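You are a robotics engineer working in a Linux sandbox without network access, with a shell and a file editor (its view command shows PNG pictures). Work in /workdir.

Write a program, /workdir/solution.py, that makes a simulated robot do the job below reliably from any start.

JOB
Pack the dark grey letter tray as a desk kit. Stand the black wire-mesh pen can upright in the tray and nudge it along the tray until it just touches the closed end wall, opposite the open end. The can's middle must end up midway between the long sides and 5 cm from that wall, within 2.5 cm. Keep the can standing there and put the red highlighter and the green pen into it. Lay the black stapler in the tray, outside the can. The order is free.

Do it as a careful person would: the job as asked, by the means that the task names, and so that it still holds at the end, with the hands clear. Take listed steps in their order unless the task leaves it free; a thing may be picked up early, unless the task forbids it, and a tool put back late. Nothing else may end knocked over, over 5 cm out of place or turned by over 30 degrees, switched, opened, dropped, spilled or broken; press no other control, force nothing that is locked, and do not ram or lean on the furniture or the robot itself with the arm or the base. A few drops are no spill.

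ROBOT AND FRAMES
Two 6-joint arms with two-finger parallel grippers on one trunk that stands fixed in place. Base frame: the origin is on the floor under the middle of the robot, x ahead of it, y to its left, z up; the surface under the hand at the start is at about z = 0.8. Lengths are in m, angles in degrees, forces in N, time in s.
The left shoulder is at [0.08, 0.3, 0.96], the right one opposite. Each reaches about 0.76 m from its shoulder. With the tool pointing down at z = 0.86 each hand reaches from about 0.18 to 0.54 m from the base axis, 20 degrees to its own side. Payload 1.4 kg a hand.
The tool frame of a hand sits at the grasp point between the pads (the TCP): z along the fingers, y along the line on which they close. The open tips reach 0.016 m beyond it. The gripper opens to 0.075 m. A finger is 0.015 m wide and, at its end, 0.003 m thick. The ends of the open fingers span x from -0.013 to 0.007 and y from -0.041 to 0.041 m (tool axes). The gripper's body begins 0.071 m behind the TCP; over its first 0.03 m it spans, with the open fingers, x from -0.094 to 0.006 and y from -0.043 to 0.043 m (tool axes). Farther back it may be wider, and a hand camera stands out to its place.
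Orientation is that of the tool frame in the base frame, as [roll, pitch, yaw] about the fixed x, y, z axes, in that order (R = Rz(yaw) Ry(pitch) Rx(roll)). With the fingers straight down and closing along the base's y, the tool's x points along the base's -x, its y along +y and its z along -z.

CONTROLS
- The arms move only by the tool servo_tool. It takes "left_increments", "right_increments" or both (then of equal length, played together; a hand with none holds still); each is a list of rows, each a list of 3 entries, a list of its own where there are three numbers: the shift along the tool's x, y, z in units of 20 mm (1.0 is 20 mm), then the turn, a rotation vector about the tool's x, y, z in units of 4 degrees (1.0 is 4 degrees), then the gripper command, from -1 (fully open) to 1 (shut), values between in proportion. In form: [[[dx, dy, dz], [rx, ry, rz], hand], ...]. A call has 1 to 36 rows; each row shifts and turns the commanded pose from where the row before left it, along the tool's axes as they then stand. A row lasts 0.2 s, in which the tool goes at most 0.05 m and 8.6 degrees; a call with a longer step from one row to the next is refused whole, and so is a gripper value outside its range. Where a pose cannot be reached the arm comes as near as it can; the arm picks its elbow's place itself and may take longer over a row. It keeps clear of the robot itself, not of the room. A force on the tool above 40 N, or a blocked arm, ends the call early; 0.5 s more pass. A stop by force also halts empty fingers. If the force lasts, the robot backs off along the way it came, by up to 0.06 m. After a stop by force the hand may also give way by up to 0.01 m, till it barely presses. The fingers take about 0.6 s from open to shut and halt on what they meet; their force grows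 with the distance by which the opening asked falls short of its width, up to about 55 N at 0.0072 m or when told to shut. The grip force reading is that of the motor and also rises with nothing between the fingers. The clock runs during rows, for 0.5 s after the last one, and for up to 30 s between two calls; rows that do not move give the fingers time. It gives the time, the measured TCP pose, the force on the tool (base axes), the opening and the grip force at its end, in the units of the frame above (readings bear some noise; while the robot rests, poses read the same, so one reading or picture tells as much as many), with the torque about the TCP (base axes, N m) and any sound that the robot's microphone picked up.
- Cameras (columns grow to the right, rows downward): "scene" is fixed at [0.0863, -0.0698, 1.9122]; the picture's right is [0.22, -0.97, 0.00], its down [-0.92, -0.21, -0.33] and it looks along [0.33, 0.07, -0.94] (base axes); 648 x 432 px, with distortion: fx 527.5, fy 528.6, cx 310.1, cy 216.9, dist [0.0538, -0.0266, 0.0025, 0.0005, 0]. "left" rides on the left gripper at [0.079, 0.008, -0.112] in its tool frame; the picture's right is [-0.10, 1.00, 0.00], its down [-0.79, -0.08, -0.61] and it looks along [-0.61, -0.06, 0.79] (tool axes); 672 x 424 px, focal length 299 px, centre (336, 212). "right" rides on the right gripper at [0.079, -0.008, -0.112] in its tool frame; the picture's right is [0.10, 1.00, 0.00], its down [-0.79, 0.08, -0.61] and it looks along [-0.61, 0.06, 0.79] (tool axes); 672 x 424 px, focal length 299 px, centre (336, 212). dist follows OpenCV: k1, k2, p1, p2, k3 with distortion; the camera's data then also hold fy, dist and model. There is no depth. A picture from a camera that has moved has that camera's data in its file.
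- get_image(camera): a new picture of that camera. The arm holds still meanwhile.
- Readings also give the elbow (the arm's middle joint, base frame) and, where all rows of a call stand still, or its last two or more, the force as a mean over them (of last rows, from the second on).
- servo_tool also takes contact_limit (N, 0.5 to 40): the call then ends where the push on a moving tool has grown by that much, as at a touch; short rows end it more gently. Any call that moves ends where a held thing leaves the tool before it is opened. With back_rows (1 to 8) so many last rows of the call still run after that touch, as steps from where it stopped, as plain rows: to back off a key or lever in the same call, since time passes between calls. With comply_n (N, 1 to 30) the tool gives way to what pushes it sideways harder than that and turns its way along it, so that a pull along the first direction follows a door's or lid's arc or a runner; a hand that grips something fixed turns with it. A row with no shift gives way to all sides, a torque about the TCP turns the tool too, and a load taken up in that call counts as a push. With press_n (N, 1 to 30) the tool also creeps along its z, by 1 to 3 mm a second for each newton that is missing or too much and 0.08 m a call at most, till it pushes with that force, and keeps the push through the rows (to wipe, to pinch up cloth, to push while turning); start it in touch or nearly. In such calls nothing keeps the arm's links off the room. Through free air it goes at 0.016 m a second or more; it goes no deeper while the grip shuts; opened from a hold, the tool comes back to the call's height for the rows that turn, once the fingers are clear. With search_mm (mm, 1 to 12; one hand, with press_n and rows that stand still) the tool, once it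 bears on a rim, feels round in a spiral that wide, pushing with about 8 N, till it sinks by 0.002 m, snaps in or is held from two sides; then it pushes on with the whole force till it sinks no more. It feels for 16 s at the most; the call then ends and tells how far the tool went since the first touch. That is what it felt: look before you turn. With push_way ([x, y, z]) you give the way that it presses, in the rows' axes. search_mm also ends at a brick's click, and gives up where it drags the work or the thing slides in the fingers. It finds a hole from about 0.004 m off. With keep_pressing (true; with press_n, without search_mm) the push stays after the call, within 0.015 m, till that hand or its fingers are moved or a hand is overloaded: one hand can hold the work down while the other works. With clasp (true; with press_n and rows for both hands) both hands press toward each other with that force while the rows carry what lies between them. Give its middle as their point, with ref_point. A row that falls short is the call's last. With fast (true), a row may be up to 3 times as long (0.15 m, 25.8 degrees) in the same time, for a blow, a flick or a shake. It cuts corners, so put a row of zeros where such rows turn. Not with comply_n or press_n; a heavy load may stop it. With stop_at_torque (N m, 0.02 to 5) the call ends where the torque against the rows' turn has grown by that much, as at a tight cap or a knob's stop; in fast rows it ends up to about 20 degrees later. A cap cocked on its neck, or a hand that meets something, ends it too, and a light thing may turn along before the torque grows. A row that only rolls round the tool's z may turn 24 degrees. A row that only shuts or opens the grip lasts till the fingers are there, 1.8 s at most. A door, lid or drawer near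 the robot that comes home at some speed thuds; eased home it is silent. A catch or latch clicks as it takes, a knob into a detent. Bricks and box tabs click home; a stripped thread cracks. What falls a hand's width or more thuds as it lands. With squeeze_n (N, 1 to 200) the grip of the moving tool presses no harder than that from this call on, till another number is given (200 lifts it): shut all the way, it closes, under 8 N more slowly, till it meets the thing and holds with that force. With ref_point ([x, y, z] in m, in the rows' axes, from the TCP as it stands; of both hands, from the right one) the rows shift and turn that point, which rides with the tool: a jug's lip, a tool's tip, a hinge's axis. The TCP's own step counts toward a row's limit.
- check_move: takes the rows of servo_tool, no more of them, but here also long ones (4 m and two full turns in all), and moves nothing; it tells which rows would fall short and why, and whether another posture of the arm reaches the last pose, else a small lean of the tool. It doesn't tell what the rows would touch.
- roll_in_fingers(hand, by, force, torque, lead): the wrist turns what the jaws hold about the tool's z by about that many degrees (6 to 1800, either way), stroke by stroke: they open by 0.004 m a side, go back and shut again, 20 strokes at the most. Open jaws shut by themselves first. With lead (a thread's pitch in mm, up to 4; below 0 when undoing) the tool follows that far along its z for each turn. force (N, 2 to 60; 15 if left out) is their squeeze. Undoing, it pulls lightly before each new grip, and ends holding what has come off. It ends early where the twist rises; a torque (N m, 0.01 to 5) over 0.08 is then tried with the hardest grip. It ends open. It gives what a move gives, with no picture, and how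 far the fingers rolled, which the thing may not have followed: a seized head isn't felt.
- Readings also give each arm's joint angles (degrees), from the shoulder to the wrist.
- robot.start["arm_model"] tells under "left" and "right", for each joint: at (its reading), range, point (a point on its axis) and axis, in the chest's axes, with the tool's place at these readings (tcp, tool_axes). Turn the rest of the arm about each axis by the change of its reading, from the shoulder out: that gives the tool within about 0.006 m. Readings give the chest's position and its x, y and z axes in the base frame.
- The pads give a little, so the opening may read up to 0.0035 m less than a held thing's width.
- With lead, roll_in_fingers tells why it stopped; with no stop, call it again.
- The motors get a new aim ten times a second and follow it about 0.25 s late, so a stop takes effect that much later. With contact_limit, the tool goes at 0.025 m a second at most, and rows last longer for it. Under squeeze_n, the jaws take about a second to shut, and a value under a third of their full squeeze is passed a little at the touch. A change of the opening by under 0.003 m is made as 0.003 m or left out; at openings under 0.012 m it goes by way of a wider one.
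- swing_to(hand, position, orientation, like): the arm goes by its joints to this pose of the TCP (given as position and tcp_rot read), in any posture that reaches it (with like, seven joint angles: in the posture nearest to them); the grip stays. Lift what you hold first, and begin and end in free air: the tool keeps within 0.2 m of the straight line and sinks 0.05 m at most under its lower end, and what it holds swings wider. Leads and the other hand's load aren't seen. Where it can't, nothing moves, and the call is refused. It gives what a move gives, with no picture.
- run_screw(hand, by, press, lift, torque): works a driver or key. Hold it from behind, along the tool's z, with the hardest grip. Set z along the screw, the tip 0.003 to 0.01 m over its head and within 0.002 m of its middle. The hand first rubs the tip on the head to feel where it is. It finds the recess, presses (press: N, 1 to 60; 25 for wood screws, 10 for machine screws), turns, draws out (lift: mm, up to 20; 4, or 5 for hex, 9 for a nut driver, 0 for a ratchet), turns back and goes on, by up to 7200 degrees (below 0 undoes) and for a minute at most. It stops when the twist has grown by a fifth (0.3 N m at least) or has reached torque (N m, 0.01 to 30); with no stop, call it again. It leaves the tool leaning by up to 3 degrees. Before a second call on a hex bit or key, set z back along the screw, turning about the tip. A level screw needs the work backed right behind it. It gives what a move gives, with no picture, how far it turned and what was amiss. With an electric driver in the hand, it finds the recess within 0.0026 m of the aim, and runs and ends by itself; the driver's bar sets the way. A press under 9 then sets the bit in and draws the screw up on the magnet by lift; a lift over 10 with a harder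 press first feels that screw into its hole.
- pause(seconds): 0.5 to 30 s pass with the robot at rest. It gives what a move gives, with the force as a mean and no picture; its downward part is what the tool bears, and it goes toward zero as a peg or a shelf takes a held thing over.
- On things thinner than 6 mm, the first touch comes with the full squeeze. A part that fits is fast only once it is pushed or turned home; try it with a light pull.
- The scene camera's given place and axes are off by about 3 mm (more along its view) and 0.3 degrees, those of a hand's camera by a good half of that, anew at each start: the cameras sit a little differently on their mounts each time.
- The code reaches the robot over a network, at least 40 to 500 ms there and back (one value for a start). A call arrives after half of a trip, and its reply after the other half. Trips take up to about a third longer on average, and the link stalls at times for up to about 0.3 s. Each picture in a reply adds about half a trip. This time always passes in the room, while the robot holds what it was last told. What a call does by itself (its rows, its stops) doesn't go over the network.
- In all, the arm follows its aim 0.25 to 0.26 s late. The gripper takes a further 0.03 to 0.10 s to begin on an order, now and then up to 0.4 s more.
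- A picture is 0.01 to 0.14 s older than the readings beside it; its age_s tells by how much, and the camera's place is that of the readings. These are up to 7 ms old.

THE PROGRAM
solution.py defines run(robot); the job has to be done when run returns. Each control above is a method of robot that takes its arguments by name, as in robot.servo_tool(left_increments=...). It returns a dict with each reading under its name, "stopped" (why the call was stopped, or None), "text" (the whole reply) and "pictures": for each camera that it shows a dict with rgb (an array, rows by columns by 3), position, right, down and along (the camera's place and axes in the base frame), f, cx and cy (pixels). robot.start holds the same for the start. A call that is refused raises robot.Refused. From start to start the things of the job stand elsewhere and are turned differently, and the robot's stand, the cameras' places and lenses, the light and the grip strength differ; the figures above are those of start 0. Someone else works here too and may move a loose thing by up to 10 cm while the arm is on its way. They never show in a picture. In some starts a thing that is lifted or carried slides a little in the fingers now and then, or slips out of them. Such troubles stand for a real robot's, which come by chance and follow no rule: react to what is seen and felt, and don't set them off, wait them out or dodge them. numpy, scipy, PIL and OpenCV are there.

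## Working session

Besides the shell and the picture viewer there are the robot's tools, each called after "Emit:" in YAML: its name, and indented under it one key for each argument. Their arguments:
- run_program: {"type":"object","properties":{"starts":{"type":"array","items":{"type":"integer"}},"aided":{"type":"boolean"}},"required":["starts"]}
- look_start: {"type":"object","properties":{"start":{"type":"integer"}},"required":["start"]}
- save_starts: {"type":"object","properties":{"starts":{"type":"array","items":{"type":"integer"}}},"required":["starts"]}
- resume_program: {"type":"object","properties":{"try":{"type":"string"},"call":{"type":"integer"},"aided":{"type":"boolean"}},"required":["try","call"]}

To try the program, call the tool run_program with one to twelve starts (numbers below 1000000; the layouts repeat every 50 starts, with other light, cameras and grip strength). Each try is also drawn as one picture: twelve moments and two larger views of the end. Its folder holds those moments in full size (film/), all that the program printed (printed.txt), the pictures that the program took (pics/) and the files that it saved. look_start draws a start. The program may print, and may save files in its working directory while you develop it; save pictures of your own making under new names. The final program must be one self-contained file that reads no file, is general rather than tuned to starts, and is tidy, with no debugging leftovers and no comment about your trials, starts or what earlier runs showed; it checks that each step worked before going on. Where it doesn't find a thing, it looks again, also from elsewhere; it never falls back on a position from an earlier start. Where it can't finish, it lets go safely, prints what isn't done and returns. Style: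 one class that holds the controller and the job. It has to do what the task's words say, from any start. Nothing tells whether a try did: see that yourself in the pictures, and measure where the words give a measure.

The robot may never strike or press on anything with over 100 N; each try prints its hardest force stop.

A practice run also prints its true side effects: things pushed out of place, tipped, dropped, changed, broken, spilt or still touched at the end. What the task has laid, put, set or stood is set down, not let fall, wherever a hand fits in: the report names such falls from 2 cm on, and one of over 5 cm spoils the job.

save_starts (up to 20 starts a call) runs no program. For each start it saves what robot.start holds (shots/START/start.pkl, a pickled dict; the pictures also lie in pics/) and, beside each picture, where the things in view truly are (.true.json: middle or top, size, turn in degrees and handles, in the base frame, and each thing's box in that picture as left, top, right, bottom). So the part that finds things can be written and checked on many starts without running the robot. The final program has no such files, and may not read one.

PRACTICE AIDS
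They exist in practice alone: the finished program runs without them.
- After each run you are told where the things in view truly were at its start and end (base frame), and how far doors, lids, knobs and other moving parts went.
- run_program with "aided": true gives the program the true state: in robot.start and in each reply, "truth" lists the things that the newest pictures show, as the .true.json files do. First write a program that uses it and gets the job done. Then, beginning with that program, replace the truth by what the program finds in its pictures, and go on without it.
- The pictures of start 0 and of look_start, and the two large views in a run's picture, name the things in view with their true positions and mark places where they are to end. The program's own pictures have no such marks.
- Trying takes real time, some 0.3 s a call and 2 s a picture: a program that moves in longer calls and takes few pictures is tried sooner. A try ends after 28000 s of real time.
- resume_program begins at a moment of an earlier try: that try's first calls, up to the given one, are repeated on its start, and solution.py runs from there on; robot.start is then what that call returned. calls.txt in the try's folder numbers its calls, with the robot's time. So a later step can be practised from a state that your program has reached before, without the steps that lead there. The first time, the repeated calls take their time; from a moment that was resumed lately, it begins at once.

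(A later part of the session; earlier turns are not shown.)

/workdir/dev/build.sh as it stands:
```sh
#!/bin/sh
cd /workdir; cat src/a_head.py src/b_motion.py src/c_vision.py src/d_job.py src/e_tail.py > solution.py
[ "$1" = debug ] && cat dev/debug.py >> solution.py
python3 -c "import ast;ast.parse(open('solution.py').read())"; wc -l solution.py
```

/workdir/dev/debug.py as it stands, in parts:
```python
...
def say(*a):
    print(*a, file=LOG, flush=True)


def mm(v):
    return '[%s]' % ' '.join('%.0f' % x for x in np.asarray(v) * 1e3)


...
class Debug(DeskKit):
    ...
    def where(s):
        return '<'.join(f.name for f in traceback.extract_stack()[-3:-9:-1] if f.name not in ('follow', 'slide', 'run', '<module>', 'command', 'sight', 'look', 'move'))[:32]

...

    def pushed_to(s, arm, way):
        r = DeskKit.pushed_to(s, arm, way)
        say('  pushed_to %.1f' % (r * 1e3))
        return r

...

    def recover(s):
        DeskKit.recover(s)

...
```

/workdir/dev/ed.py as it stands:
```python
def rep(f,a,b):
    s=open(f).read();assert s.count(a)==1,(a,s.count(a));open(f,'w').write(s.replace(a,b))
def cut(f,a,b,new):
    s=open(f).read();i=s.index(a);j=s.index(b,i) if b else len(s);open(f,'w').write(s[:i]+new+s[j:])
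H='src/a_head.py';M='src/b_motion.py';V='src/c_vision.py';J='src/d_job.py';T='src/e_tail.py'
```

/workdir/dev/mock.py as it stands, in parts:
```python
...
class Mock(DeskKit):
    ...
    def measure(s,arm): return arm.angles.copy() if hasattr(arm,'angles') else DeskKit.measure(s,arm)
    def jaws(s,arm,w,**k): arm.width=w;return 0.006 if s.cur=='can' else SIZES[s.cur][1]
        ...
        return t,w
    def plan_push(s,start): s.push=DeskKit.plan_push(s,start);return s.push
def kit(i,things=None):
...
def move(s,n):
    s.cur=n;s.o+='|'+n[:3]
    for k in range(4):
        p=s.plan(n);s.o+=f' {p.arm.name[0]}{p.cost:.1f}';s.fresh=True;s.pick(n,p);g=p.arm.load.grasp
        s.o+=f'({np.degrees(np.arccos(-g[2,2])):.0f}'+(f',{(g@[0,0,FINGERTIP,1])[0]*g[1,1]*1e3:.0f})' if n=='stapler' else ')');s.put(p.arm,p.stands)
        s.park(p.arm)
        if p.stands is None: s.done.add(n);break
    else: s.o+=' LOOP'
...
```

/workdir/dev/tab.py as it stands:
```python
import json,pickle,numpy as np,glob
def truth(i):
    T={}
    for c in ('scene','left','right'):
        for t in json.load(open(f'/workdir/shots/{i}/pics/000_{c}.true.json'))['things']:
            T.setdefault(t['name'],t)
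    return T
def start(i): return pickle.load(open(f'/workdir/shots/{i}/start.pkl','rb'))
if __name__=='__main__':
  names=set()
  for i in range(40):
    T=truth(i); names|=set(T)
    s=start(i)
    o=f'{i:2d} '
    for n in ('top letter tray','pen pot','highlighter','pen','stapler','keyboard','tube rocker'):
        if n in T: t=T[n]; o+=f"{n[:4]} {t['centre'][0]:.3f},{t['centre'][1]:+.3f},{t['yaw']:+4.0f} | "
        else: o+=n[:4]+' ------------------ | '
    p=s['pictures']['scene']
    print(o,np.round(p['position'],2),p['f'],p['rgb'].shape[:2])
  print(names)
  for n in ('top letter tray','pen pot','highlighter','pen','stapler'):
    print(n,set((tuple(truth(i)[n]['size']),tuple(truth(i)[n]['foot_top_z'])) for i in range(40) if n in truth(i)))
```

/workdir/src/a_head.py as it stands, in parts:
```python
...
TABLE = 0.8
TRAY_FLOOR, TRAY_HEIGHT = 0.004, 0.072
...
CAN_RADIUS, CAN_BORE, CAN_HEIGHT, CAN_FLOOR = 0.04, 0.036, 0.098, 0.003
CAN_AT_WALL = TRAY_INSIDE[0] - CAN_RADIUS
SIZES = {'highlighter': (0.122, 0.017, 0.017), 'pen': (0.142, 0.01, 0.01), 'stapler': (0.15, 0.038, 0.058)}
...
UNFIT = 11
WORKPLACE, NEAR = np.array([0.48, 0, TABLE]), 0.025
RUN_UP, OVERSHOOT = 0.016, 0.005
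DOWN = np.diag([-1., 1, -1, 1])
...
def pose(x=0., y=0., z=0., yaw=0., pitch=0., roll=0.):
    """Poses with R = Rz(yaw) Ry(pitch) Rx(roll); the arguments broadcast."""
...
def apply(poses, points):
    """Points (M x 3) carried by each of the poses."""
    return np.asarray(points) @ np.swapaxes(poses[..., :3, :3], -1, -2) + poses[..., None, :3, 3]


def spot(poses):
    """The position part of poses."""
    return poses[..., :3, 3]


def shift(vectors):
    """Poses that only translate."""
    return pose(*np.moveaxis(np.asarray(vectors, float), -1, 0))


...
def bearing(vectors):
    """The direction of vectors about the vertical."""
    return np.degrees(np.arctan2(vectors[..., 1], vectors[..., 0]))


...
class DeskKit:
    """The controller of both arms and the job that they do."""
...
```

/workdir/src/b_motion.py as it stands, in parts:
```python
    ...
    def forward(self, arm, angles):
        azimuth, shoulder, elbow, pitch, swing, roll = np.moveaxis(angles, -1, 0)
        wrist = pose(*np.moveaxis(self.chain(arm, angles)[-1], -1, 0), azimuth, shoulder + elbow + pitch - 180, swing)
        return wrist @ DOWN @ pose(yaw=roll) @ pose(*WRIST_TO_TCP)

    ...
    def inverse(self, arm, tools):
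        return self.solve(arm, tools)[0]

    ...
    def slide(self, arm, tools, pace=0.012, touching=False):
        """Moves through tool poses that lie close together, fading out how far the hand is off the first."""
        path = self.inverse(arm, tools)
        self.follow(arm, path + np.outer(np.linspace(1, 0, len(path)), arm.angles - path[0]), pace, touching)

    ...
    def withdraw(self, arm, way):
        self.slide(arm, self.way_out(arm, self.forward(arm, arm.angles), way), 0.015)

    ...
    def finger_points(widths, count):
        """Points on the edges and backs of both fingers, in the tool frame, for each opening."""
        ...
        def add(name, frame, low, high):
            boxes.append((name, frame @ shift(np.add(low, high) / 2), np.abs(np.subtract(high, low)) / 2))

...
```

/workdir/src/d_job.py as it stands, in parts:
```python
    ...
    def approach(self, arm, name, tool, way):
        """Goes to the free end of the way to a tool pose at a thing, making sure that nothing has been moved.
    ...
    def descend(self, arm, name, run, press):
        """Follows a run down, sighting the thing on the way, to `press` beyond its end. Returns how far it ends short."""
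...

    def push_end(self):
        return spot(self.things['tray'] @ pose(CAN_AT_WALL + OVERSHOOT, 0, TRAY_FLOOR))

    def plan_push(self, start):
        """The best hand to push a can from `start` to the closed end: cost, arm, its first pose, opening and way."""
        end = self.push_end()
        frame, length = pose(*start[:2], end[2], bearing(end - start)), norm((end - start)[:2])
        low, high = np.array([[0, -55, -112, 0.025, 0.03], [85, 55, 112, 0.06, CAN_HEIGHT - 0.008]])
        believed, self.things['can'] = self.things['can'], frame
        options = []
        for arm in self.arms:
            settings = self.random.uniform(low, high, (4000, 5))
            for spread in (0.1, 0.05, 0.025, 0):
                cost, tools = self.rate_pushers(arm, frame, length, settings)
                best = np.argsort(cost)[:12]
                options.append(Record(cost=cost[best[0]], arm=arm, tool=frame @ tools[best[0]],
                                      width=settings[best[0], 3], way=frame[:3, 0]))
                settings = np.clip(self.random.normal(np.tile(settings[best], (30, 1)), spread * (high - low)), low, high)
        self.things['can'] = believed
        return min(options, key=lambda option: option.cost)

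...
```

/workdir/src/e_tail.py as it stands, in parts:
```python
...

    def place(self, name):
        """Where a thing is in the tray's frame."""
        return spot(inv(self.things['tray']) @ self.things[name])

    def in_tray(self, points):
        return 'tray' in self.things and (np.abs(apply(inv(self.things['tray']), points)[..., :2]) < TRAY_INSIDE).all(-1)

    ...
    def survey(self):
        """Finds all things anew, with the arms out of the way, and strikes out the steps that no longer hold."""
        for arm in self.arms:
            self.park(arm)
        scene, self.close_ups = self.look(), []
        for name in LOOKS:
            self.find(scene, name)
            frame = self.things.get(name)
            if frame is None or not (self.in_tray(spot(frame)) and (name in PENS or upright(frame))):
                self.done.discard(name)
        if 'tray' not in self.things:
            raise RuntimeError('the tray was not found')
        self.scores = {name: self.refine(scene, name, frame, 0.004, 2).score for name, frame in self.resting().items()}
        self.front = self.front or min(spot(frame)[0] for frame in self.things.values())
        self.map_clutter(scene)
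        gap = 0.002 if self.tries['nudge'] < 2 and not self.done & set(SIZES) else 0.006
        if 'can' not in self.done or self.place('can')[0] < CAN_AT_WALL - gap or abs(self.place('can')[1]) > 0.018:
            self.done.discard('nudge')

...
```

```bash
cd /workdir && cat > dev/p7.py <<'E'
import sys;sys.path.insert(0,'dev')
from ed import *
cut(J,"    def push_end(","        frame, length = pose(*start[:2]",'''    def push_end(self, aside):
        return spot(self.things['tray'] @ pose(CAN_AT_WALL + OVERSHOOT, aside, TRAY_FLOOR))

    def plan_push(self, start, aside=0):
        """The best hand to push a can from `start` to the closed end, `aside` of its middle, with pose and opening."""
        end = self.push_end(aside)
''')
rep(J,'''                options.append(Record(cost=cost[best[0]], arm=arm, tool=frame @ tools[best[0]],
                                      width=settings[best[0], 3], way=frame[:3, 0]))
''','''                options.append(Record(cost=cost[best[0]] + (aside / 0.008) ** 2, arm=arm, tool=frame @ tools[best[0]],
                                      width=settings[best[0], 3], way=frame[:3, 0], aside=aside))
''')
cut(J,"    def pushed_to(",None,'''    def shortfall(self, push):
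        """How far the hand, as it truly stands, leaves the can short of the end of a push."""
        tool = inv(pose(*self.push_end(push.aside), bearing(push.way))) @ self.forward(push.arm, self.measure(push.arm))
        ahead, aside, up = apply(tool, self.finger_points(push.width, 20)).T
        chord = np.where(up < CAN_HEIGHT, CAN_RADIUS ** 2 - aside ** 2, -1)
        return -np.max(ahead[chord > 0] + np.sqrt(chord[chord > 0]), initial=-1)

    def can_is_home(self, gap):
        """Whether the can stands midway between the long sides and within `gap` of the closed end."""
        x, y, _ = spot(inv(self.things['tray']) @ self.things['can'])
        return x > CAN_AT_WALL - gap and abs(y) < 0.012 + gap

    def nudge(self):
        """Pushes the standing can along the tray until it meets the closed end; stands it anew if it can't be pushed."""
        start = spot(self.things['can'])
        push = min((self.plan_push(start, aside) for aside in (0, -0.008, 0.008)), key=lambda push: push.cost)
        if push.cost > 4 and self.can_is_home(LOOSE_TOUCH):
            self.done.add('nudge')
        elif push.cost < UNFIT:
            self.push_can(push, start)
            self.done.add('nudge')
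        else:
            self.move('can')

    def push_can(self, push, start):
        arm, lift = push.arm, [0, 0, TABLE + CAN_HEIGHT + 0.06 - spot(push.tool)[2]]
        self.jaws(arm, push.width)
        run = self.approach(arm, 'can', shift(-RUN_UP * push.way) @ push.tool, lift)
        if self.descend(arm, 'can', run, 0) > 0.014:
            raise RuntimeError('the fingers met something beside the can')
        way = max(((self.push_end(push.aside) - place) * [1, 1, 0] for place in (start, spot(self.things['can']))), key=norm)
        poses = shift(np.linspace(0, way + RUN_UP * push.way, 16)) @ run()[-1]
        self.slide(arm, poses[:4], 0.005)
        self.slide(arm, poses[3:12], 0.005)
        self.slide(arm, poses[11:], 0.003, True)
        short = self.shortfall(push) - OVERSHOOT
        if 0.001 < short < 0.015:
            self.slide(arm, shift(np.linspace(0, (short + 0.002) * push.way, 4)) @ poses[-1], 0.003, True)
        self.things['can'] = self.things['tray'] @ pose(CAN_AT_WALL, push.aside, TRAY_FLOOR)
        self.withdraw(arm, -0.012 * push.way)
        self.withdraw(arm, lift)
''')
rep(H,"RUN_UP, OVERSHOOT = 0.016, 0.005","RUN_UP, OVERSHOOT, TOUCH, LOOSE_TOUCH = 0.016, 0.005, 0.0025, 0.006")
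cut(T,"    def place(","    def in_tray(","")
cut(T,"        gap = 0.002 if","    def recover(",'''        first_check = self.tries['nudge'] < 2 and not self.done & set(SIZES)
        if 'can' not in self.done or not self.can_is_home(TOUCH if first_check else LOOSE_TOUCH):
            self.done.discard('nudge')

''')
D='dev/debug.py'
rep(D,"    def pushed_to(s, arm, way):\n        r = DeskKit.pushed_to(s, arm, way)\n        say('  pushed_to %.1f' % (r * 1e3))","    def shortfall(s, push):\n        r = DeskKit.shortfall(s, push)\n        say('  pushed_to %.1f' % (-r * 1e3))")
cut(D,"    def plan_push(","    def shortfall(",'''    def place(s, name):
        return spot(inv(s.things['tray']) @ s.things[name])

    def push_can(s, p, start):
        say('NUDGE from', mm(s.place('can')), p.arm.name[0], round(p.cost, 1), 'w%.0f' % (p.width * 1e3), 'a%.0f' % (p.aside * 1e3))
        say('  push', s.inverse(p.arm, p.tool).round(), mm(spot(p.tool)))
        DeskKit.push_can(s, p, start)

''')
rep('dev/mock.py',"    def plan_push(s,start): s.push=DeskKit.plan_push(s,start);return s.push","    def push_can(s,p,start): s.push=p;DeskKit.push_can(s,p,start)")
E
python3 dev/p7.py && dev/build.sh debug && python3 dev/mock.py 9
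```

```text
1527 solution.py
 9 |can r3.4(36) L0 l2.2(60) L4 g18 r13|nudge l2.5|sta l8.3(0,-0) L0 l6.1(53,-12) L6 g8 r5|hig r3.9(17) g7 r9|pen l1.9(12) r0.2(0) g20 r15 t23
```

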